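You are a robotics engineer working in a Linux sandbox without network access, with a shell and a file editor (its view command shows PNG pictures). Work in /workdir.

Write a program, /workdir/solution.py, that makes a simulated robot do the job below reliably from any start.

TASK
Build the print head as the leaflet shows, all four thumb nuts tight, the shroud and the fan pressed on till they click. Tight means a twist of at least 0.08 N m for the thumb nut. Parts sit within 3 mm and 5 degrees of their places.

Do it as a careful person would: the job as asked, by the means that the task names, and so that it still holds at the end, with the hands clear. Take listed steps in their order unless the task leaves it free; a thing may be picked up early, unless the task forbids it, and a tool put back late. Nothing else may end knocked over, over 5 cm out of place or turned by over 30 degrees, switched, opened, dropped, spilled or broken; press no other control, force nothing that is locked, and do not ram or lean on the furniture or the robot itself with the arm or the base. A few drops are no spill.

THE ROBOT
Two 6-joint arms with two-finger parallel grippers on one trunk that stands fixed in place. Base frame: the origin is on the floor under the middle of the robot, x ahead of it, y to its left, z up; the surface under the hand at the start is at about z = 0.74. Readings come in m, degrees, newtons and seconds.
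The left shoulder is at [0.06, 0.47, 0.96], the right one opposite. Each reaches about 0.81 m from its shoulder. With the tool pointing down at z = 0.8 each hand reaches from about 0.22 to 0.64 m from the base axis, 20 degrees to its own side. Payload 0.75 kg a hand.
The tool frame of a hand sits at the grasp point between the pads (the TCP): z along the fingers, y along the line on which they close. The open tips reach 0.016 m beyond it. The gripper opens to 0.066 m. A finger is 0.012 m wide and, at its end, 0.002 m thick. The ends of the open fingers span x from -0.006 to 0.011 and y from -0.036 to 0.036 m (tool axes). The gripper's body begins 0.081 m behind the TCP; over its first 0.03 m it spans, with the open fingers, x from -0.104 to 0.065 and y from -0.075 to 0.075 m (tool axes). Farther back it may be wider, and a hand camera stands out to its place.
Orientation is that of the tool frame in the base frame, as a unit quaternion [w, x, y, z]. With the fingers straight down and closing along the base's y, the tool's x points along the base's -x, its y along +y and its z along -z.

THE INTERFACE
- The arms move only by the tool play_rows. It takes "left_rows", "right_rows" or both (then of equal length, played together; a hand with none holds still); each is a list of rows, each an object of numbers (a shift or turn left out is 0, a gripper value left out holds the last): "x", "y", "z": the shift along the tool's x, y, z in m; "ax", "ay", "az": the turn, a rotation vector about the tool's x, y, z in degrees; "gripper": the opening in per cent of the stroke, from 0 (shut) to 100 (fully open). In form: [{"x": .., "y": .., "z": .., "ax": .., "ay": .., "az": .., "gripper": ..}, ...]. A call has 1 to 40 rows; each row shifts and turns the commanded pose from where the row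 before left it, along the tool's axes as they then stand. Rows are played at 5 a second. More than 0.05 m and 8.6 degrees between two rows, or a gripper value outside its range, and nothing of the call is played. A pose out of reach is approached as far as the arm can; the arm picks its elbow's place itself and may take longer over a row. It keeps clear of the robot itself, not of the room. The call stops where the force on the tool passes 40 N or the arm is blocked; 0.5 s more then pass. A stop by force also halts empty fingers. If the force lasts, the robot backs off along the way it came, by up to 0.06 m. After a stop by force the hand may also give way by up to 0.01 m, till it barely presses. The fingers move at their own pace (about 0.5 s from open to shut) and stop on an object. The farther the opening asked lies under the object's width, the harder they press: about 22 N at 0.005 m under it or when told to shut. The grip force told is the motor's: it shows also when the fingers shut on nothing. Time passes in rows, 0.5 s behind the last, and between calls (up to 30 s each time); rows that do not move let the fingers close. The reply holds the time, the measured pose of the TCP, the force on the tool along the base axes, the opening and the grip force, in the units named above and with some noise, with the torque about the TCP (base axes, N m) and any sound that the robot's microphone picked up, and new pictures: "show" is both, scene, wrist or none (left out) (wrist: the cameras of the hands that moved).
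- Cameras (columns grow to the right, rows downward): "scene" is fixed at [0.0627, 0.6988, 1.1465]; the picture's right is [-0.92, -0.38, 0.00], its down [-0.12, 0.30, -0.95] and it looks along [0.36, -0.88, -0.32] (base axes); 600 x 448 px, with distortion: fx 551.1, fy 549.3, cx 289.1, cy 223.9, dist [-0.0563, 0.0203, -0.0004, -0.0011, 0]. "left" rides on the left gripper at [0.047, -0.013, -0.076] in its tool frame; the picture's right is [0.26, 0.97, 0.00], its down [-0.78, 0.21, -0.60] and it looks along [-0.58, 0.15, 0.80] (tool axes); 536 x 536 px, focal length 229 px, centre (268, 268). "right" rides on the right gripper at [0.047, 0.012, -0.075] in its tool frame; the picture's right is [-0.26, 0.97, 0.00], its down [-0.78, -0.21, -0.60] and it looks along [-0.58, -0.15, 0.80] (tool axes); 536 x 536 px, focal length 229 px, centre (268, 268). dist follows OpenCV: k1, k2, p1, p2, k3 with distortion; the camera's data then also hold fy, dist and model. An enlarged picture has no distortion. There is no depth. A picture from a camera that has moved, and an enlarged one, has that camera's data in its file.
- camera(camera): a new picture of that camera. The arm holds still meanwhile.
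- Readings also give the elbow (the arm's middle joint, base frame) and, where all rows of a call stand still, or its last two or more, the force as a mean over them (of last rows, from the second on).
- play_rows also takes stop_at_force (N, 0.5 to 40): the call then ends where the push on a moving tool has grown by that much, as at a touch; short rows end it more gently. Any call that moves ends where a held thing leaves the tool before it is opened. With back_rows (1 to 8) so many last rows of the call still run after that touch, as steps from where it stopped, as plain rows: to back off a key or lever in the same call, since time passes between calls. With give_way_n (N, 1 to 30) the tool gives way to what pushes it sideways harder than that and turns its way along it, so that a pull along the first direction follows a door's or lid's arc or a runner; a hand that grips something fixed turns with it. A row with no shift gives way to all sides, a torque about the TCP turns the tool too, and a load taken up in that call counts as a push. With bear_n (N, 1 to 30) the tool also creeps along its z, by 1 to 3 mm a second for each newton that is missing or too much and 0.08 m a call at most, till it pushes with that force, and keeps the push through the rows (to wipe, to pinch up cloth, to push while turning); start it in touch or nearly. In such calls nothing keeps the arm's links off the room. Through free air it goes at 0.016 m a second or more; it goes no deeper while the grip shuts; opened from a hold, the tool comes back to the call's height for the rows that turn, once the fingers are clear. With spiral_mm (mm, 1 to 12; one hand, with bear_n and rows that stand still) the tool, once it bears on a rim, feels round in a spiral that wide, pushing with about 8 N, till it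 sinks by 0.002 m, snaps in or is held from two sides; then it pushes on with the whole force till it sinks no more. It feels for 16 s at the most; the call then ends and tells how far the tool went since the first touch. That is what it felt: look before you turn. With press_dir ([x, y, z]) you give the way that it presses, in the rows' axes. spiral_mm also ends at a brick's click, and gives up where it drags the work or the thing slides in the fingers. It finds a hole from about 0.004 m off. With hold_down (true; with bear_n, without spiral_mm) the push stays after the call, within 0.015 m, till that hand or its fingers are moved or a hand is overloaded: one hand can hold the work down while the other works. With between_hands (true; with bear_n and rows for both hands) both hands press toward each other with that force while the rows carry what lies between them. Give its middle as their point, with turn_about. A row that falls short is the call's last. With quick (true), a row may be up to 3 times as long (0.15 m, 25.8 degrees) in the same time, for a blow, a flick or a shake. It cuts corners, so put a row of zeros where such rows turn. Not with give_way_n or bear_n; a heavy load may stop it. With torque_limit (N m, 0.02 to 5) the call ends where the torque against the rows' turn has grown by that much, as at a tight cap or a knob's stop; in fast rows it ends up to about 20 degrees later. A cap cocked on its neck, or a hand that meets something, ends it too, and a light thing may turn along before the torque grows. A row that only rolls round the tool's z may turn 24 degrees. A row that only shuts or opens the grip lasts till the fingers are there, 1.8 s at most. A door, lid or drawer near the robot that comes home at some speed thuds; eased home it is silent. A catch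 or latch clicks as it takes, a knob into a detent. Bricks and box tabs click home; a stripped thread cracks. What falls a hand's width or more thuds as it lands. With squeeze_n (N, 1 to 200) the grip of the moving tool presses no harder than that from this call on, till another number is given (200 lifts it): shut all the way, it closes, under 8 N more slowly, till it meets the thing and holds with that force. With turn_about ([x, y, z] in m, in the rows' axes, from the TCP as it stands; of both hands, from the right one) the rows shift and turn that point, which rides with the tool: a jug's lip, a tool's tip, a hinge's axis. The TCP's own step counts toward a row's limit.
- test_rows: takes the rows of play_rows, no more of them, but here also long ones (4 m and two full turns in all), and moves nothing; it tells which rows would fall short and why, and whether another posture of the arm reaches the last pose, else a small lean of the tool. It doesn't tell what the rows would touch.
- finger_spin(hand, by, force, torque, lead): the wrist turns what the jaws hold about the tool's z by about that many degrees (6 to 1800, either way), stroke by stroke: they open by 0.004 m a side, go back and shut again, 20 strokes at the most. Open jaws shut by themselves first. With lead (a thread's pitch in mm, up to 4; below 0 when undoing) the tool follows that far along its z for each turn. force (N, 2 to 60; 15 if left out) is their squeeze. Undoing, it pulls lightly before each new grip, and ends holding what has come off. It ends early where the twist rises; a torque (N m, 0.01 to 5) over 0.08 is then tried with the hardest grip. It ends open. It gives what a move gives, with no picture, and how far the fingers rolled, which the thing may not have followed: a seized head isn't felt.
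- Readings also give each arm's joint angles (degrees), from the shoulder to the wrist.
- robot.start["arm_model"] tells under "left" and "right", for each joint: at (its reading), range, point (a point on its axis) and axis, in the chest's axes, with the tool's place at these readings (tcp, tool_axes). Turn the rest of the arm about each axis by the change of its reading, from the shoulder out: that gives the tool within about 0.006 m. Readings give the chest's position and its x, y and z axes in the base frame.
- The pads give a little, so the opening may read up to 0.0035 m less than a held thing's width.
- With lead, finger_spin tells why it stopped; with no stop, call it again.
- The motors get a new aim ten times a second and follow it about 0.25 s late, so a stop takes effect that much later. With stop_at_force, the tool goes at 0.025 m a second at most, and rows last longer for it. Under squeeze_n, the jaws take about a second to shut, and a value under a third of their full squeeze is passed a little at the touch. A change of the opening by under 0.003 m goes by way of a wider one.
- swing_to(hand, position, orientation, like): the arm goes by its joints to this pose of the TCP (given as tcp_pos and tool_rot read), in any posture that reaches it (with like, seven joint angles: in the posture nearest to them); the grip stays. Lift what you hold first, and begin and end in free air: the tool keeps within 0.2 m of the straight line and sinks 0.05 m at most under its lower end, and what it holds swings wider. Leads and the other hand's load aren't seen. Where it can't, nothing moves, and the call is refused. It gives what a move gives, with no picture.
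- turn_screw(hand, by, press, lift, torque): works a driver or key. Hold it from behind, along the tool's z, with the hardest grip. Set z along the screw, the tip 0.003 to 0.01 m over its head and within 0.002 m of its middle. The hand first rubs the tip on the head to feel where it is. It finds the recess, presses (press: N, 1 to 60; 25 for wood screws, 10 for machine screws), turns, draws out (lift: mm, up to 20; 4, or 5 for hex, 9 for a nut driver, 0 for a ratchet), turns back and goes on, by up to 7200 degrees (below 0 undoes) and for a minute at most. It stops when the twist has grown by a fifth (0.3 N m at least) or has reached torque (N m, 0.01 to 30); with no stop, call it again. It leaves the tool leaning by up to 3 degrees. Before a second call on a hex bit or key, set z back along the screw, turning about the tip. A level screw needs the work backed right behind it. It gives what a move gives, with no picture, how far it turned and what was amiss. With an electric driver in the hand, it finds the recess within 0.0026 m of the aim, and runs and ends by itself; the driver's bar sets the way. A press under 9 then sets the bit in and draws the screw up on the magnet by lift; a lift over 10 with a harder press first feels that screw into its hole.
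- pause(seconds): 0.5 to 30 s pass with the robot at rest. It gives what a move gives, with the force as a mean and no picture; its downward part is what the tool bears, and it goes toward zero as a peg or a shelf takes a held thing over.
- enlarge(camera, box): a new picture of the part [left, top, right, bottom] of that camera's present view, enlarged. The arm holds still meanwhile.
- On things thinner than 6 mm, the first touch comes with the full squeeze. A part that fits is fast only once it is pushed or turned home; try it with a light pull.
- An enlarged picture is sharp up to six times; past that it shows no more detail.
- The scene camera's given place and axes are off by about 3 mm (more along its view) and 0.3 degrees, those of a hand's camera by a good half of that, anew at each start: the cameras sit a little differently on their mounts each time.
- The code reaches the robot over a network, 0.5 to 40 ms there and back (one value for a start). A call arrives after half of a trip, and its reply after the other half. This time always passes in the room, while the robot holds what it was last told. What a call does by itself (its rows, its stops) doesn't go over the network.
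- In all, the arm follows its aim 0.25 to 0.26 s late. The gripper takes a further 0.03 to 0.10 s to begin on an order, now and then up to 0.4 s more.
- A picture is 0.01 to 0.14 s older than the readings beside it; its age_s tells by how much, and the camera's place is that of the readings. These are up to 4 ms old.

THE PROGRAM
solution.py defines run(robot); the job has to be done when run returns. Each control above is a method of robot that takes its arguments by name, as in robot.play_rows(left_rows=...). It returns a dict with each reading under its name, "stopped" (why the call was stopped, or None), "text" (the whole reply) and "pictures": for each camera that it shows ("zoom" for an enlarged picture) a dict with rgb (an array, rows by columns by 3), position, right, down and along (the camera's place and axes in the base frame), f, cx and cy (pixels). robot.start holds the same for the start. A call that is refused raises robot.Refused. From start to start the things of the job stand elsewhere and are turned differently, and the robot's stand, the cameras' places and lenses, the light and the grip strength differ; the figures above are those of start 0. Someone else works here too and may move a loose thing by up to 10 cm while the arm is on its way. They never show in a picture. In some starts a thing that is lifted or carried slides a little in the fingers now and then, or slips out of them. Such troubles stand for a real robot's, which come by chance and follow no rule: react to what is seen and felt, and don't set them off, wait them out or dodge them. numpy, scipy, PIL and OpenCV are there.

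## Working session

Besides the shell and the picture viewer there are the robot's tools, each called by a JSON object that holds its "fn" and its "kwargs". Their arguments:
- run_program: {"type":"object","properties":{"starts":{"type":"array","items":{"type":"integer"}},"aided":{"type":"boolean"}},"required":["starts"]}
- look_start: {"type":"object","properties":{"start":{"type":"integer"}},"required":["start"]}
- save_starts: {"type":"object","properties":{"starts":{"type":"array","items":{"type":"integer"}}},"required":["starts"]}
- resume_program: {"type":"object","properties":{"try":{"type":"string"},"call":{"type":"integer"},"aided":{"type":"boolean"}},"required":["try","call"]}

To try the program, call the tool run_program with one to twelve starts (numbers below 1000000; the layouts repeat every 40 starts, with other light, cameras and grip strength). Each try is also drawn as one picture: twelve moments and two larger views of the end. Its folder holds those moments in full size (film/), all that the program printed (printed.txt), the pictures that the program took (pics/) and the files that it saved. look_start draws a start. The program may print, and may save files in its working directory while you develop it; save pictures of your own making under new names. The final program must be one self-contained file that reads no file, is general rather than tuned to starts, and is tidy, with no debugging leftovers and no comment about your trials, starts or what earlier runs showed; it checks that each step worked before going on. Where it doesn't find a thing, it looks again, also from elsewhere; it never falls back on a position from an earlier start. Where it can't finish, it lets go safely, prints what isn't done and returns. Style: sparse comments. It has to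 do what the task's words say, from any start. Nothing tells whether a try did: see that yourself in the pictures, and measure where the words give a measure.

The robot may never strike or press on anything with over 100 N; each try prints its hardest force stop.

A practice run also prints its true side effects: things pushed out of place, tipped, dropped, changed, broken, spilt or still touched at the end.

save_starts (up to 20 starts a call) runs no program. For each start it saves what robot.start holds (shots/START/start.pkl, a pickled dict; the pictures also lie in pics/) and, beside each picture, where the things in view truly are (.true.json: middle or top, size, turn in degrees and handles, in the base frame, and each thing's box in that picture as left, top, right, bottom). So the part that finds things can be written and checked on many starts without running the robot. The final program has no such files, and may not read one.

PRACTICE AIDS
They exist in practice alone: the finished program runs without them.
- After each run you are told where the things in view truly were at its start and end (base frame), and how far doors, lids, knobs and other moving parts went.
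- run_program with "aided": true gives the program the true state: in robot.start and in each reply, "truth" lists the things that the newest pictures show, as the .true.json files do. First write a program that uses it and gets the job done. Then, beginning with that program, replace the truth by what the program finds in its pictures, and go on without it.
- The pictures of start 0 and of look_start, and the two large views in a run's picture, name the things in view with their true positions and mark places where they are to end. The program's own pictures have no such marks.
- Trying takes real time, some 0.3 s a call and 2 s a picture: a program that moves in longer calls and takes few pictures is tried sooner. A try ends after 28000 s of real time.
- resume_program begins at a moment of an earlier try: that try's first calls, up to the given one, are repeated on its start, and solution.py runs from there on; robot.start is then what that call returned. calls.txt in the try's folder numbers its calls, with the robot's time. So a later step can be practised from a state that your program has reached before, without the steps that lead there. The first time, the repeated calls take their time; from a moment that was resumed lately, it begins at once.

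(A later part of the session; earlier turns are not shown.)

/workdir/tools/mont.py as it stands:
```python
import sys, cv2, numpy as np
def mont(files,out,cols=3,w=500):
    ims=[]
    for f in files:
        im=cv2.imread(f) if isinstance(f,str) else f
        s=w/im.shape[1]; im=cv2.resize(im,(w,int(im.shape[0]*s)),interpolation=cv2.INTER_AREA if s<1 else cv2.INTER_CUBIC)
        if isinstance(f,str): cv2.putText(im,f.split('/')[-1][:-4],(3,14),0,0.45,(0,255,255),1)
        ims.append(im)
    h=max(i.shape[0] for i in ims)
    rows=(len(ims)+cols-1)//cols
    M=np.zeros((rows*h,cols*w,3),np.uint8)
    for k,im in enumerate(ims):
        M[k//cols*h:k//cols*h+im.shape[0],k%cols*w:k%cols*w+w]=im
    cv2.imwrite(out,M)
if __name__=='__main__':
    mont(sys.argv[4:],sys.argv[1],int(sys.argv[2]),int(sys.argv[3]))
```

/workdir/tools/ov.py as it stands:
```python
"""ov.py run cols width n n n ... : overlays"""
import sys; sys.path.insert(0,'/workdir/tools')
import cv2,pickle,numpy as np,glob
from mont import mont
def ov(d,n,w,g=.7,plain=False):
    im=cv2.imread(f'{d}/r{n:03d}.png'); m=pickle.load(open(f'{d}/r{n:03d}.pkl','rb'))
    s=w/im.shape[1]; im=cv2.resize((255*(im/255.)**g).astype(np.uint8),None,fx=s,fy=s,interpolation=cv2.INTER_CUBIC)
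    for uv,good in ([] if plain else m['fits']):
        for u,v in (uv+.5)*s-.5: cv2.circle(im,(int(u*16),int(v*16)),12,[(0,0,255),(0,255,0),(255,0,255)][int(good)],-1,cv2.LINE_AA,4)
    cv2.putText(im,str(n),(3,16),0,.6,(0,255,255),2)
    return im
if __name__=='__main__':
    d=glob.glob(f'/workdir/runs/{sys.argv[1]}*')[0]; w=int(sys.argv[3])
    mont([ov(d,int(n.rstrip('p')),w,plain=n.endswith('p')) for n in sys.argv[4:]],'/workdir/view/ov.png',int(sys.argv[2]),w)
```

```bash
cd /workdir; grep -v settle runs/015_start0/log.txt | cut -c1-170 | head -150
```

```text
fingers left [0.95] [[-1.7, 0.3, -0.1]]
   pic 1 (call 4, 5 s) plate 0.70/288 s1 [-10.4, -4.6, -1.2]; mount 0.83/400 s3 [3.3, -1.2, 3.6]; hotend 0.60/249 s0 [-1.1, -0.0, 0.3]; nut 0.86/70 s1 [1.8, -1.0, -3.1]; 
   pic 2 (call 6, 7 s) plate 0.72/144 s0 [0.2, -0.6, 0.3]; mount 0.85/400 s5 [-1.5, 0.9, 2.8]; hotend 0.65/242 s1 [0.2, 0.2, -0.8]; wheel 0.90/102 s0 [-0.6, -0.9, -0.3]; 
   pic 3 (call 8, 11 s) plate 0.78/291 s1 [0.5, 0.8, -0.9]; mount 0.86/400 s4 [-1.5, -0.2, 1.3]; shroud 0.71/255 s1 [1.0, -1.7, -1.5]; hotend 0.62/234 s1 [0.3, 0.4, 0.4];
   pic 4 (call 10, 18 s) hotend 0.66/206 s0 [0.3, -0.1, -0.2]; wheel 0.79/102 s0 [-0.2, -0.2, -0.6]; hex 0.62/93 s3 [0.9, 1.1, -2.5]; round 0.78/106 s0 [0.2, -0.1, 0.6] +
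left [-0.37 -0.02  0.17  0.7  -0.66  2.62] [-0.02 -0.19 -1.25]
fingers right [0.95] [[2.0, -1.3, 1.7]]
   pic 5 (call 14, 26 s) plate 0.80/400 s1 [3.8, -5.4, -2.4]; mount 0.80/400 s7 [-1.5, 1.7, 3.2]; shroud 0.73/137 s0 [-0.1, -0.5, -0.4]; fan 0.88/203 s3 [0.1, 2.0, -1.0];
   pic 6 (call 16, 28 s) plate 0.77/352 s1 [-1.1, 0.5, -0.7]; mount 0.82/222 s8 [-0.6, 1.1, 2.0]; hotend 0.73/132 s2 [0.6, 0.1, -1.2]; fan 0.92/219 s2 [-0.6, 0.3, 1.1]; w
   pic 7 (call 18, 32 s) plate 0.78/334 s2 [0.6, -1.2, -1.0]; mount 0.79/33 s1 [-0.5, 0.1, 1.0]; shroud 0.68/142 s0 [0.4, 0.1, -0.1]; hotend 0.69/223 s1 [0.4, 0.4, -0.9];
   pic 8 (call 20, 39 s) plate 0.87/124 s1 [1.4, 1.0, 0.6]; shroud 0.74/208 s1 [-0.2, 0.4, 0.1]; fan 0.91/205 s1 [-0.3, 0.3, 0.5]; wheel 0.81/102 s0 [-0.1, 0.2, 0.2]; whe
right [-0.45  0.04  0.13  2.28 -0.71  0.51] [-0.95  0.53  1.23]
== site 7.570947060371228 [ 0.28 -0.01] ['wheel', 'wheel']
== relay wheel [ 0.32 -0.03] -> [ 0.26 -0.2 ] right cost 2.1 tilt 0
   pic 9 (call 22, 48 s) plate 0.81/129 s1 [-0.3, -0.8, -0.3]; mount 0.84/148 s4 [-0.7, 0.4, 2.1]; hotend 0.71/195 s4 [0.9, -0.1, -1.1]; fan 0.83/111 s1 [0.2, -0.0, 0.5];
   pic 10 (call 24, 49 s) plate 0.85/83 s0 [-0.1, -0.1, -0.2]; mount 0.87/93 s4 [-0.5, 0.3, 1.5]; hotend 0.73/192 s4 [0.6, -0.2, -0.6]; fan 0.81/31 s1 [0.3, -0.2, 0.1]; w
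    TRUE wheel [0.318, -0.034, 0.745] yaw -102.0 tilt 0 [0.74, 0.751] mine [317.9 -33.4 740. ]
    closed 0.0228 [ 0.57 -0.01 -1.19  0.2  -0.11 -0.15]
   pic 11 (call 29, 55 s) plate 0.72/331 s13 [4.5, 1.4, -1.7]; mount 0.58/352 s8 [-1.1, 0.3, 2.0]; fan 0.87/194 s1 [-0.9, -0.1, 0.1]; !nut 0.50/54 s0 [-0.4, -0.2, 0.2] +0
    grip 0.91/90 s1 [ 3.44 -0.03 18.49] moved [ 0.21 -0.03 -0.7  -0.47  0.78 -0.08] w 0.0228
   pic 12 (call 30, 55 s)  +0/0
    down [-0.29  1.24 -1.73 -0.09  0.03  0.52] 7.17715492401726
   pic 13 (call 34, 60 s) plate 0.72/370 s3 [-0.5, -0.3, -1.0]; mount 0.68/400 s6 [-0.3, 0.2, 1.6]; fan 0.91/219 s0 [-0.2, 0.1, 0.3]; wheel 0.82/102 s0 [0.4, 0.4, 0.5]; !
    TRUE wheel [0.264, -0.198, 0.745] yaw -122.0 tilt 0 [0.74, 0.75] mine [ 263.3 -198.3  740. ]
== relay wheel [0.33 0.03] -> [0.26 0.2 ] left cost 2.3 tilt 0
   pic 14 (call 37, 66 s) plate 0.79/331 s2 [-0.0, 0.8, -0.6]; shroud 0.71/255 s2 [-0.0, -1.1, -0.4]; hotend 0.67/199 s2 [0.8, -0.4, -0.5]; wheel 0.85/102 s0 [0.0, -0.7, 
   pic 15 (call 39, 68 s) plate 0.81/319 s2 [-0.1, 0.4, 0.1]; shroud 0.77/254 s1 [0.1, -0.8, -0.2]; hotend 0.69/167 s1 [0.2, -0.0, 0.2]; wheel 0.81/102 s1 [-0.0, -0.3, -0
    TRUE wheel [0.331, 0.032, 0.747] yaw 40.0 tilt 0 [0.742, 0.752] mine [329.9  32.1 740. ]
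    closed 0.0231 [-0.78  0.46 -2.77 -0.12 -0.08  0.02]
   pic 16 (call 47, 78 s) plate 0.72/262 s1 [-0.7, -0.0, -0.6]; mount 0.67/90 s18 [0.6, -1.8, 2.3]; hotend 0.68/235 s2 [-1.1, 0.3, -0.0]; nut 0.56/70 s3 [1.5, -0.8, -1.2]
    grip 0.85/92 s4 [ 3.53  0.03 18.81] moved [-0.8   0.04 -1.96  0.05  0.39  0.05] w 0.0231
   pic 17 (call 48, 78 s)  +0/0
    down [-0.46  1.08  0.19  0.43  0.16  0.15] 4.889562511078388
   pic 18 (call 52, 82 s) plate 0.74/305 s4 [-0.0, 1.1, -0.4]; mount 0.74/166 s13 [0.1, -1.5, 1.6]; shroud 0.71/90 s0 [-0.0, -0.1, -0.0]; hotend 0.69/239 s2 [-0.6, 0.3, -
    TRUE wheel [0.264, 0.201, 0.745] yaw 40.0 tilt 0 [0.74, 0.75] mine [262.7 201.4 740. ]
== relay plate [ 0.44 -0.04] -> [ 0.28 -0.01] right cost 1.0 tilt 0
   pic 19 (call 55, 89 s) plate 0.79/195 s0 [-0.1, -0.2, -0.3]; mount 0.78/400 s8 [-0.4, 1.7, 1.7]; shroud 0.64/123 s4 [-0.5, -1.1, 0.4]; hex 0.76/29 s1 [0.1, 0.5, -0.2];
   pic 20 (call 57, 90 s) plate 0.78/180 s2 [0.2, 0.4, -0.6]; mount 0.72/400 s9 [-0.4, 0.6, 1.4]; shroud 0.79/36 s2 [-0.1, -0.5, 0.4] +0/0
    TRUE plate [0.444, -0.042, 0.76] yaw -87.0 tilt 0 [0.74, 0.781] mine [444.4 -43.3 740. ]
    closed 0.0041 [-0.17 -1.25 -0.89 -0.1  -0.1   0.14]
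   pic 21 (call 64, 99 s) fan 0.88/76 s1 [0.5, -0.7, 0.4] +0/0
    grip 0.76/82 s1 [-45.36  -6.21  31.44] moved [-0.41 -0.31  0.83  0.27  0.91  0.39] w 0.0041
   pic 22 (call 65, 99 s)  +0/0
    down [ 1.22  0.23  0.34  0.14 -0.41  0.14] 6.38234412023093
   pic 23 (call 69, 103 s) plate 0.70/225 s2 [-0.3, -0.7, -0.8]; hotend 0.77/179 s1 [0.2, 0.0, -0.8]; fan 0.91/167 s1 [-0.2, 0.2, 0.5]; hex 0.63/93 s1 [3.1, 4.3, -2.7] +0
    TRUE plate [0.279, -0.013, 0.76] yaw -87.0 tilt 0 [0.74, 0.78] mine [278.6 -13.1 740. ]
== round [0.3  0.08] left cost 2.8 tilt 0 plan 0.7 s
   pic 24 (call 72, 110 s) plate 0.86/81 s1 [0.3, 0.1, 0.1]; shroud 0.69/251 s1 [0.2, -1.0, -0.4]; hotend 0.64/132 s1 [-0.1, 0.3, 0.1]; fan 0.77/39 s1 [-0.1, -0.2, 0.3]; 
   pic 25 (call 75, 114 s) plate 0.83/98 s1 [0.3, 0.2, -0.2]; shroud 0.74/251 s0 [0.4, -0.7, -0.3]; hotend 0.67/130 s1 [-0.1, 0.1, 0.2]; fan 0.82/55 s1 [-0.1, -0.2, 0.2];
    TRUE round [0.305, 0.084, 0.745] yaw -10.0 tilt 0 [0.74, 0.749] mine [304.3  84.1 740. ]
    closed 0.0109 [ 0.3   0.86 -0.81 -0.13  0.12  0.11]
   pic 26 (call 80, 121 s) plate 0.79/238 s1 [-0.4, -0.4, 0.2]; mount 0.87/59 s10 [-0.0, 0.5, 2.8]; wheel 0.81/98 s1 [0.5, 0.6, -0.9]; hex 0.68/82 s1 [0.6, -0.1, -1.4] +0
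    grip 0.73/93 s1 [ 3.81 -0.05 17.96] moved [-0.39 -0.03 -0.36  0.32  0.12 -0.03] w 0.0109
   pic 27 (call 81, 121 s) plate 0.79/63 s2 [-0.2, -0.1, -0.3] +0/0
   pic 28 (call 85, 125 s) plate 0.77/220 s2 [0.0, -0.1, 0.3]; mount 0.83/59 s7 [0.0, 0.2, 1.6]; wheel 0.81/94 s1 [0.2, 0.4, -0.6]; hex 0.70/53 s0 [0.4, -0.1, -0.6] +0/0
    TRUE round [0.306, 0.028, 0.787] yaw 78.0 tilt 1 [0.783, 0.792] mine [305.6  28.4 782.7]
    TRUE plate [0.279, -0.013, 0.76] yaw -87.0 tilt 0 [0.74, 0.78] mine [278.5 -13.2 740. ]
    in [-0.16 -0.3   8.22 -0.13  0.01  0.16] press -0.2 [-5.7   9.45  2.22]
    home [ 0.07  0.05 -0.25 -0.26 -0.27 -0.08] press 4.4 [-3.09  4.88  7.43]
   pic 29 (call 95, 138 s) plate 0.76/187 s2 [0.1, -0.0, 0.1]; mount 0.78/66 s9 [0.2, 0.5, 1.9] +0/0
    grip 0.67/93 s0 [ 3.86 -0.06 17.87] moved [ 0.04 -0.01 -0.09  0.13  0.17 -0.01] w 0.0109
   pic 30 (call 96, 138 s) plate 0.63/43 s0 [-0.0, -0.1, -0.1] +0/0
    seated [ 0.09 -0.27  0.26  0.05  0.42 -0.37]
   pic 31 (call 99, 142 s) plate 0.72/327 s3 [0.2, 0.1, -0.0]; mount 0.82/220 s4 [-0.1, 0.1, 1.4]; wheel 0.83/94 s0 [-0.3, 0.4, -0.6]; hex 0.70/70 s1 [-0.1, -0.1, -0.6] +
    TRUE round [0.307, 0.028, 0.75] yaw 79.0 tilt 0 [0.746, 0.755] mine [305.9  28.5 745.7]
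    TRUE plate [0.279, -0.013, 0.76] yaw -86.0 tilt 0 [0.74, 0.78] mine [278.6 -13.4 740. ]
== round [ 0.54 -0.12] right cost 4.1 tilt 10 plan 0.4 s
   pic 32 (call 102, 149 s) shroud 0.72/112 s1 [-0.9, 0.2, 0.6]; nut 0.93/66 s1 [0.5, -0.5, -0.6]; round 0.73/106 s0 [0.2, -0.1, -0.0] +0/0
   pic 33 (call 104, 151 s) shroud 0.72/74 s0 [0.2, -0.3, 0.1]; nut 0.90/65 s0 [0.4, -0.3, -0.4]; round 0.76/106 s0 [0.1, -0.2, -0.1] +0/0
    TRUE round [0.536, -0.116, 0.745] yaw 172.0 tilt 0 [0.74, 0.749] mine [ 537.  -117.3  740. ]
    closed 0.0109 [ 0.09 -1.57 -0.78 -0.39  0.2  -0.13]
   pic 34 (call 109, 158 s) plate 0.70/313 s1 [0.3, -0.1, -0.1]; hotend 0.73/62 s1 [-0.4, 0.1, -0.3]; fan 0.91/125 s0 [-0.1, -0.0, 0.0]; wheel 0.81/64 s1 [-0.2, -0.1, 0.4
    grip 0.82/85 s0 [ 5.98 -0.02 18.31] moved [ 0.34 -0.   -0.51 -0.16  0.55  0.12] w 0.0109
   pic 35 (call 110, 158 s) plate 0.81/51 s1 [0.1, 0.0, 0.1] +0/0
   pic 36 (call 115, 164 s) plate 0.70/297 s1 [0.3, -0.0, 0.1]; hotend 0.75/27 s0 [-0.0, -0.0, -0.0]; fan 0.91/101 s0 [-0.1, -0.1, -0.2]; wheel 0.83/47 s0 [-0.1, 0.0, 0.2
    TRUE round [0.312, -0.051, 0.788] yaw 124.0 tilt 0 [0.784, 0.793] mine [311.4 -51.2 784.1]
    TRUE plate [0.279, -0.013, 0.76] yaw -86.0 tilt 0 [0.74, 0.78] mine [278.9 -13.4 740. ]
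    in [-1.96 -2.44  0.36 -0.54  0.59 -0.19] press 9.4 [ 0.45  1.11 12.57]
   pic 37 (call 123, 174 s) plate 0.74/316 s0 [-0.1, 0.2, -0.2]; hotend 0.67/184 s0 [0.0, 0.0, 0.1]; fan 0.90/158 s0 [-0.1, 0.1, 0.0]; wheel 0.85/48 s0 [-0.1, -0.1, 0.2];
    grip 0.83/88 s1 [ 6.09 -0.04 18.01] moved [ 0.11 -0.02 -0.29  0.54  1.02 -0.45] w 0.0109
   pic 38 (call 124, 174 s) plate 0.86/43 s0 [-0.0, -0.0, 0.0] +0/0
   pic 39 (call 129, 179 s) plate 0.68/292 s1 [0.2, -0.3, 0.3]; hotend 0.84/24 s0 [-0.2, 0.1, -0.0]; fan 0.91/95 s0 [0.1, -0.2, 0.0]; wheel 0.90/29 s0 [0.0, -0.0, 0.2]; n
    TRUE round [0.312, -0.051, 0.786] yaw 124.0 tilt 1 [0.782, 0.791] mine [311.5 -51.3 782.1]
    TRUE plate [0.279, -0.013, 0.76] yaw -86.0 tilt 0 [0.74, 0.78] mine [278.9 -13.3 740. ]
    in [ 0.82  1.24  8.6   0.24 -0.12  0.01] press 0.1 [0.47 1.89 3.33]
    home [-0.35 -0.06 -0.45 -0.25  0.23 -0.13] press 2.9 [-0.13  1.55  6.08]
   pic 40 (call 132, 183 s) plate 0.67/252 s1 [0.2, -0.2, 0.1]; nut 0.56/70 s0 [0.8, -0.4, -0.5] +0/0
    grip 0.64/88 s0 [ 6.16 -0.06 17.85] moved [ 0.08 -0.02 -0.16  0.11  0.29 -0.1 ] w 0.0109
   pic 41 (call 133, 183 s) plate 0.80/23 s2 [0.1, 0.0, 0.1] +0/0
    seated [ 0.03  0.27  0.52  0.15 -0.02  0.3 ]
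   pic 42 (call 136, 186 s) plate 0.67/393 s0 [0.0, 0.2, -0.2]; shroud 0.64/67 s0 [-0.0, -0.3, 0.0]; hotend 0.73/63 s0 [-0.2, -0.2, -0.1]; fan 0.91/104 s0 [0.1, -0.1, -0.
    TRUE round [0.313, -0.051, 0.75] yaw 124.0 tilt 0 [0.746, 0.755] mine [311.8 -51.2 745.7]
    TRUE plate [0.28, -0.013, 0.76] yaw -86.0 tilt 0 [0.74, 0.78] mine [279.2 -13.3 740. ]
== hex [ 0.36 -0.03] right cost 2.9 tilt 0 plan 0.5 s
   pic 43 (call 138, 191 s) plate 0.69/334 s0 [0.0, -0.0, 0.5]; mount 0.80/400 s5 [-0.1, 0.2, 1.9]; fan 0.85/46 s0 [-0.2, -0.1, 0.0]; hex 0.63/93 s1 [0.2, 0.2, -1.8] +0/0
   pic 44 (call 140, 192 s) plate 0.62/225 s1 [0.2, -0.2, -0.2]; mount 0.77/400 s2 [-0.1, -0.2, 1.0]; hex 0.68/93 s1 [0.5, 0.2, -1.4] +0/0
    TRUE hex [0.364, -0.03, 0.744] yaw -71.0 tilt 0 [0.74, 0.749] mine [363.4 -30.3 740. ]
    closed 0.0112 [ 0.63  0.22 -0.5  -0.15  0.06  0.05]
   pic 45 (call 145, 200 s) plate 0.70/280 s2 [-0.2, -0.6, -1.0]; hotend 0.71/97 s0 [-0.1, -0.1, -0.1] +0/0
    grip 0.72/55 s3 [ 2.12 -0.19 19.32] moved [-0.82 -0.19  1.32  0.14 -0.9  -0.23] w 0.0112
   pic 46 (call 146, 200 s) plate 0.68/47 s0 [-0.1, -0.0, 0.0] +0/0
   pic 47 (call 149, 203 s) plate 0.72/250 s1 [0.3, -0.1, 0.2]; hotend 0.69/58 s0 [-0.0, -0.1, -0.1] +0/0
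    TRUE hex [0.247, 0.024, 0.789] yaw -12.0 tilt 1 [0.784, 0.794] mine [246.6  25.  783.6]
    TRUE plate [0.28, -0.013, 0.76] yaw -86.0 tilt 0 [0.74, 0.78] mine [279.3 -13.3 740. ]
    in [-2.08 -6.44  1.5  -0.82  0.38  0.2 ] press 5.7 [-1.99 -5.42  8.35]
   pic 48 (call 152, 207 s) plate 0.71/282 s0 [-0.2, 0.3, -0.2]; hotend 0.77/149 s0 [0.3, -0.1, 0.0]; wheel 0.97/20 s0 [0.2, 0.3, -0.3] +0/0
    grip 0.76/55 s0 [ 2.03 -0.26 19.56] moved [-0.09 -0.07  0.24  0.09  0.21 -0.36] w 0.0112
   pic 49 (call 153, 207 s) plate 0.61/66 s1 [-0.1, -0.0, 0.1] +0/0
   pic 50 (call 156, 210 s) plate 0.74/252 s0 [-0.1, -0.1, 0.0]; hotend 0.71/46 s0 [-0.2, 0.1, -0.1] +0/0
    TRUE hex [0.247, 0.024, 0.791] yaw -12.0 tilt 1 [0.787, 0.796] mine [246.6  25.4 785.5]
    TRUE plate [0.28, -0.013, 0.76] yaw -86.0 tilt 0 [0.74, 0.78] mine [279.1 -13.1 740. ]
    in [ 0.11  1.03 10.98  0.19  0.03 -0.08] press -0.1 [0.91 1.76 3.04]
    home [ 0.85  1.38  0.7   0.53 -0.01 -0.01] press 3.7 [-2.06 -6.75  6.69]
   pic 51 (call 164, 220 s) plate 0.69/233 s3 [0.1, -1.5, 0.1] +0/0
    grip 0.55/54 s0 [ 2.27 -0.21 18.95] moved [ 0.24  0.05 -0.61  0.07  0.04 -0.24] w 0.0112
   pic 52 (call 165, 220 s) plate 0.77/33 s0 [-0.1, 0.0, -0.0] +0/0
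    seated [-0.13  0.37 -0.21 -0.56 -0.03 -0.79]
   pic 53 (call 168, 223 s) plate 0.72/356 s1 [-0.4, 0.0, -0.2]; hotend 0.70/72 s0 [-0.2, 0.1, -0.0]; wheel 0.83/56 s1 [0.6, 0.4, -0.1] +0/0
    TRUE hex [0.246, 0.023, 0.75] yaw -12.0 tilt 0 [0.746, 0.755] mine [245.9  23.  745.7]
    TRUE plate [0.279, -0.014, 0.76] yaw -85.0 tilt 0 [0.74, 0.78] mine [279.1 -14.4 740. ]
== hex [0.44 0.2 ] left cost 3.1 tilt 0 plan 0.2 s
   pic 54 (call 171, 230 s) mount 0.79/400 s6 [-1.4, -2.1, 1.6]; hotend 0.52/79 s3 [0.5, 0.6, -1.1]; hex 0.66/93 s4 [0.4, 1.2, -1.9] +0/0
   pic 55 (call 173, 232 s) mount 0.75/400 s1 [-0.2, -0.1, 0.8]; hex 0.62/93 s2 [0.9, -0.2, -1.9] +0/0
    TRUE hex [0.445, 0.201, 0.744] yaw -171.0 tilt 0 [0.74, 0.749] mine [444.2 202.8 740. ]
    closed 0.0112 [ 0.41 -0.72  1.54 -0.1  -0.4   0.03]
   pic 56 (call 178, 238 s) plate 0.65/298 s1 [-0.4, 0.7, 0.3]; fan 0.86/59 s0 [0.3, 0.1, -0.3] +0/0
    grip 0.76/58 s7 [ 1.67  0.15 18.15] moved [-1.    0.12  2.19  0.01 -0.82  1.28] w 0.0112
   pic 57 (call 179, 238 s) plate 0.65/30 s1 [0.1, -0.2, 0.1] +0/0
   pic 58 (call 180, 238 s) plate 0.65/298 s1 [-0.1, 0.2, -0.0]; fan 0.86/59 s0 [0.1, 0.0, -0.2] +0/0
    TRUE hex [0.252, -0.056, 0.787] yaw 124.0 tilt 2 [0.783, 0.792] mine [252.3 -56.9 782.2]
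    TRUE plate [0.279, -0.014, 0.76] yaw -85.0 tilt 0 [0.74, 0.78] mine [279.1 -14.5 740. ]
    in [ 2.05 -1.28 10.92 -0.41  0.08  0.27] press -0.0 [ 2.09 -4.6   3.21]
    home [-1.12  0.26  0.27 -0.4  -0.28 -0.3 ] press 0.0 [-6.06 15.72  2.84]
   pic 59 (call 189, 250 s) plate 0.71/241 s1 [0.7, 0.8, 0.3] +0/0
    grip 0.68/58 s1 [ 1.52  0.25 18.48] moved [-0.14  0.11  0.33 -0.01  0.19  0.73] w 0.0112
   pic 60 (call 190, 250 s) plate 0.73/44 s0 [-0.1, 0.0, -0.0] +0/0
    seated [ 0.18 -0.95 -0.8   0.56  0.22 -0.92]
   pic 61 (call 193, 253 s) plate 0.69/382 s5 [0.5, -0.7, -0.1]; fan 0.85/47 s0 [-0.3, 0.0, -0.2]; wheel 0.94/25 s0 [0.2, -0.4, -0.2] +0/0
    TRUE hex [0.254, -0.057, 0.75] yaw 125.0 tilt 0 [0.746, 0.755] mine [253.6 -56.6 745.7]
    TRUE plate [0.28, -0.014, 0.76] yaw -84.0 tilt 0 [0.74, 0.78] mine [279.7 -14.  740. ]
== wheel [0.26 0.2 ] left cost 1.4 tilt 0 plan 0.3 s
   pic 62 (call 195, 257 s) mount 0.76/248 s2 [-0.4, -1.6, 1.4]; shroud 0.67/221 s6 [1.5, -0.0, -2.6]; hotend 0.68/239 s2 [-0.2, 0.4, -0.7]; wheel 0.87/102 s1 [-0.3, 0.2,
   pic 63 (call 197, 259 s) mount 0.71/246 s4 [-0.5, -1.2, 1.4]; shroud 0.68/219 s4 [1.2, -0.2, -1.5]; hotend 0.64/243 s3 [-0.1, 0.5, -0.5]; wheel 0.83/102 s0 [0.2, -0.0,
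    TRUE wheel [0.263, 0.201, 0.745] yaw 40.0 tilt 1 [0.74, 0.751] mine [262.7 201.9 740. ]
    closed 0.0231 [ 0.58 -0.04  0.86 -0.24  0.13  0.02]
   pic 64 (call 202, 267 s) plate 0.68/319 s2 [-0.7, -0.0, -0.0]; hotend 0.91/19 s1 [0.4, -0.3, -0.1] +0/0
    grip 0.85/95 s0 [ 2.61 -0.   17.09] moved [-0.48  0.02 -0.05  0.2   0.27  0.11] w 0.0231
   pic 65 (call 203, 267 s) plate 0.82/95 s2 [0.1, -0.2, 0.3] +0/0
   pic 66 (call 208, 273 s) plate 0.67/304 s1 [0.1, 0.2, -0.3]; hotend 0.79/35 s1 [-0.0, -0.2, -0.2] +0/0
    TRUE wheel [0.306, 0.028, 0.791] yaw 155.0 tilt 0 [0.786, 0.797] mine [305.4  29.  786. ]
```

```bash
cd /workdir && grep -v -E 'settle|pic ' runs/015_start0/log.txt | cut -c1-130 | tail -62; ls runs/015_start0/state*; grep 'pic ' runs/015_start0/log.txt | tail -12 | cut -c1-150
```

```text
    TRUE hex [0.254, -0.057, 0.75] yaw 125.0 tilt 0 [0.746, 0.755] mine [253.6 -56.6 745.7]
    TRUE plate [0.28, -0.014, 0.76] yaw -84.0 tilt 0 [0.74, 0.78] mine [279.7 -14.  740. ]
== wheel [0.26 0.2 ] left cost 1.4 tilt 0 plan 0.3 s
    TRUE wheel [0.263, 0.201, 0.745] yaw 40.0 tilt 1 [0.74, 0.751] mine [262.7 201.9 740. ]
    closed 0.0231 [ 0.58 -0.04  0.86 -0.24  0.13  0.02]
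    grip 0.85/95 s0 [ 2.61 -0.   17.09] moved [-0.48  0.02 -0.05  0.2   0.27  0.11] w 0.0231
    TRUE wheel [0.306, 0.028, 0.791] yaw 155.0 tilt 0 [0.786, 0.797] mine [305.4  29.  786. ]
    TRUE plate [0.28, -0.014, 0.76] yaw -84.0 tilt 0 [0.74, 0.78] mine [279.5 -13.8 740. ]
    in [ 0.16  0.53  5.58  0.11 -0.08  0.28] press 0.0 [-0.73  1.72  2.97]
    home [-0.3   1.14 -0.56 -0.02  0.26  0.21] press 2.6 [ 0.81 -0.95  5.74]
    grip 0.79/95 s0 [ 2.61 -0.01 17.09] moved [-0.   -0.01  0.    0.05  0.12  0.1 ] w 0.0231
    seated [ 0.11 -0.16  0.56 -0.1  -0.45  0.15]
    TRUE wheel [0.306, 0.027, 0.76] yaw 155.0 tilt 0 [0.755, 0.765] mine [305.8  28.  754.7]
    TRUE plate [0.28, -0.015, 0.76] yaw -85.0 tilt 0 [0.74, 0.78] mine [279.4 -14.5 740. ]
== wheel [ 0.26 -0.2 ] right cost 1.4 tilt 0 plan 0.2 s
    TRUE wheel [0.264, -0.198, 0.745] yaw -123.0 tilt 0 [0.74, 0.751] mine [ 263.2 -198.   740. ]
    closed 0.0231 [-0.52  0.45 -0.17  0.03  0.24 -0.16]
    grip 0.80/95 s4 [ 3.44 -0.03 16.33] moved [ 0.05 -0.05 -1.84 -0.28  0.65  0.15] w 0.0231
    TRUE wheel [0.314, -0.052, 0.787] yaw 124.0 tilt 1 [0.782, 0.793] mine [313.7 -52.2 782.4]
    TRUE plate [0.28, -0.015, 0.76] yaw -85.0 tilt 0 [0.74, 0.78] mine [279.7 -14.9 740. ]
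    in [ 1.16  1.06 10.22  0.11 -0.16  0.09] press -0.1 [0.83 1.96 3.11]
    home [-0.17 -1.38 -0.57 -0.07 -0.15 -0.3 ] press 2.2 [-4.32 -7.49  5.17]
    grip 0.71/95 s0 [ 3.45 -0.03 16.32] moved [ 0.01 -0.   -0.01 -0.06  0.   -0.01] w 0.0231
    seated [ 0.14  0.26  0.51  0.16 -0.02  0.  ]
    TRUE wheel [0.314, -0.051, 0.76] yaw 125.0 tilt 0 [0.755, 0.765] mine [313.3 -50.9 754.7]
    TRUE plate [0.28, -0.014, 0.76] yaw -85.0 tilt 0 [0.74, 0.78] mine [279.6 -14.  740. ]
== wheel [ 0.5 -0.3] right cost 1.2 tilt 0 plan 0.1 s
    TRUE wheel [0.498, -0.299, 0.745] yaw 24.0 tilt 0 [0.74, 0.751] mine [ 499.2 -299.7  740. ]
    closed 0.0231 [ 1.33  0.39 -0.06  0.12 -0.78 -0.15]
    grip 0.82/95 s1 [ 2.74 -0.08 17.22] moved [ 0.7  -0.05 -0.82 -0.11  0.75 -0.02] w 0.0231
    TRUE wheel [0.246, 0.022, 0.79] yaw 111.0 tilt 1 [0.785, 0.796] mine [245.7  22.4 784.8]
    TRUE plate [0.28, -0.014, 0.76] yaw -85.0 tilt 0 [0.74, 0.78] mine [279.7 -14.  740. ]
    in [-0.66 -1.96  8.1  -0.15  0.16 -0.15] press -0.5 [ -3.9  -11.52   1.92]
    home [-0.35 -1.21 -0.12 -0.36  0.05 -0.19] press 3.9 [0.05 1.16 7.01]
    grip 0.69/95 s0 [ 2.76 -0.07 17.21] moved [ 0.01  0.01 -0.02 -0.08  0.02  0.12] w 0.0231
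    seated [-0.12 -0.09  0.25  0.22  0.22  1.08]
    TRUE wheel [0.247, 0.024, 0.76] yaw 111.0 tilt 0 [0.755, 0.765] mine [246.5  24.2 754.7]
    TRUE plate [0.28, -0.013, 0.76] yaw -86.0 tilt 0 [0.74, 0.78] mine [279.6 -13.3 740. ]
== wheel [ 0.57 -0.31] right cost 1.9 tilt 0 plan 0.1 s
    TRUE wheel [0.573, -0.311, 0.745] yaw 93.0 tilt 0 [0.74, 0.751] mine [ 573.6 -313.3  740. ]
    closed 0.0228 [-0.55 -1.18  1.22  0.1   0.18 -0.2 ]
    grip 0.86/93 s1 [ 4.69 -0.04 15.96] moved [ 0.29 -0.06 -0.83 -0.09  0.59 -0.16] w 0.0228
    TRUE wheel [0.253, -0.055, 0.788] yaw -100.0 tilt 1 [0.783, 0.794] mine [252.3 -55.4 782.9]
    TRUE plate [0.28, -0.013, 0.76] yaw -86.0 tilt 0 [0.74, 0.78] mine [279.5 -13.3 740. ]
    in [-0.11 -0.59  6.06  0.01  0.09 -0.08] press -0.2 [-3.64 -7.25  2.47]
    home [-0.93 -1.7  -0.16 -0.37  0.08  0.3 ] press 4.3 [0.42 1.02 7.47]
    grip 0.75/94 s0 [ 4.71 -0.03 15.92] moved [ 0.01  0.02 -0.03  0.02  0.02 -0.01] w 0.0228
    seated [-0.07  0.37 -0.03  0.41 -0.05 -0.34]
    TRUE wheel [0.254, -0.053, 0.76] yaw -100.0 tilt 0 [0.755, 0.765] mine [253.5 -54.4 754.7]
    TRUE plate [0.281, -0.012, 0.76] yaw -86.0 tilt 0 [0.74, 0.78] mine [280.3 -12.2 740. ]
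== mount [0.55 0.09] left cost 4.7 tilt -20 plan 0.0 s
    TRUE mount [0.553, 0.09, 0.753] yaw -101.0 tilt 0 [0.74, 0.766] mine [550.5  89.2 740. ]
    closed 0.0286 [-0.41 -0.13  0.32 -0.2   0.2  -0.26]
    grip 0.73/334 s2 [-2.73  0.08 20.16] moved [ 1.7   0.05 -0.74 -0.37 -0.31 -0.19] w 0.0286
    TRUE mount [0.281, -0.011, 0.793] yaw -85.0 tilt 0 [0.78, 0.806] mine [280.3 -11.5 784.4]
    TRUE plate [0.281, -0.011, 0.76] yaw -85.0 tilt 0 [0.74, 0.78] mine [280.3 -11.6 740. ]
    in [ 0.35 -0.86  9.61 -0.18 -0.24  0.26] press -0.5 [ 0.38 -2.74  2.72]
    home [-0.46  1.85 -4.54  0.23  0.53  0.35] press 5.9 [-3.23  9.45  8.61]
    grip 0.71/336 s0 [-2.81  0.05 20.06] moved [-0.07 -0.03 -0.09  0.16 -0.5  -0.05] w 0.0286
    seated [-0.07 -0.66  4.69 -0.1  -0.03  0.15]
    TRUE mount [0.282, -0.016, 0.778] yaw -86.0 tilt 0 [0.765, 0.791] mine [280.9 -12.3 764.7]
    TRUE plate [0.282, -0.016, 0.76] yaw -86.0 tilt 0 [0.74, 0.78] mine [280.9 -12.3 740. ]
runs/015_start0/state_020_cal.pkl
runs/015_start0/state_069_plate.pkl
runs/015_start0/state_099_round.pkl
runs/015_start0/state_136_round.pkl
runs/015_start0/state_168_hex.pkl
runs/015_start0/state_193_hex.pkl
runs/015_start0/state_215_wheel.pkl
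runs/015_start0/state_239_wheel.pkl
runs/015_start0/state_272_wheel.pkl
runs/015_start0/state_293_wheel.pkl
runs/015_start0/state_317_mount.pkl
   pic 90 (call 285, 372 s) plate 0.71/400 s2 [0.1, 0.2, 0.3] +0/0
   pic 91 (call 289, 377 s) plate 0.70/325 s5 [1.0, 1.3, 0.5] +0/0
   pic 92 (call 290, 377 s) plate 0.78/37 s1 [-0.0, 0.1, -0.2] +0/0
   pic 93 (call 293, 380 s) plate 0.71/400 s2 [-0.0, 0.5, -0.1] +0/0
   pic 94 (call 297, 398 s) plate 0.71/253 s1 [0.2, 0.7, -0.6]; mount 0.83/399 s20 [-2.5, -0.5, 3.0]; hotend 0.73/215 s8 [0.8, -0.2, -0.9]; nut 0.82/6
   pic 95 (call 299, 400 s) plate 0.58/97 s0 [0.3, 0.1, -0.2]; mount 0.82/393 s18 [-0.1, 0.2, 2.2]; hotend 0.70/213 s11 [0.3, -0.4, -1.0]; nut 0.81/61
   pic 96 (call 306, 409 s) plate 0.69/37 s0 [-0.4, 0.0, -0.3]; hotend 0.77/73 s1 [-0.3, -0.1, -0.8]; fan 0.90/219 s0 [-0.2, -0.3, -0.1] +0/0
   pic 97 (call 307, 409 s) plate 0.74/42 s0 [0.1, 0.0, 0.1] +0/0
   pic 98 (call 310, 412 s) plate 0.66/37 s3 [0.2, 0.7, 0.1]; hotend 0.79/43 s2 [0.0, -0.3, -0.5]; fan 0.90/219 s1 [0.1, -0.3, 0.1] +0/0
   pic 99 (call 313, 415 s) plate 0.76/76 s1 [0.5, -1.2, -0.1]; hotend 0.72/34 s1 [-0.4, -0.2, -0.3]; fan 0.90/181 s0 [0.0, -0.2, -0.1] +0/0
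   pic 100 (call 314, 415 s) plate 0.83/75 s0 [-0.0, -0.1, 0.2] +0/0
   pic 101 (call 317, 419 s) !plate 0.70/400 s41 [0.2, -3.3, 3.5]; hotend 0.73/110 s0 [-0.3, 0.4, -0.2]; fan 0.89/219 s1 [0.3, 0.0, -0.9]; nut 0.89/70
```

View /workdir/runs/015_start0/film.png

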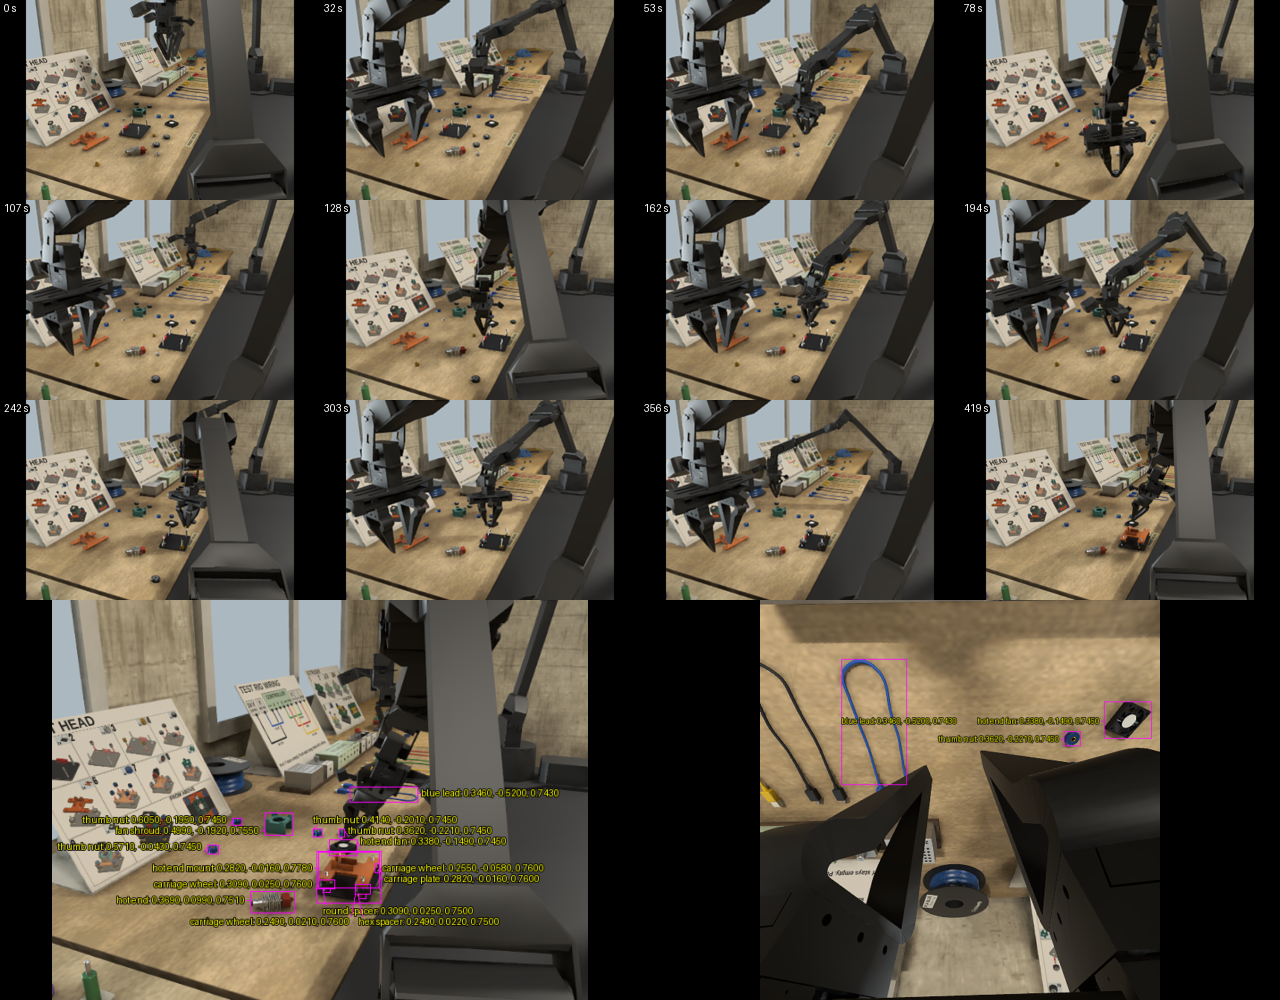

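```bash
cd /workdir && python3 tools/ov.py 015 2 800 95 97 100 101
```

```text
(no output)
```

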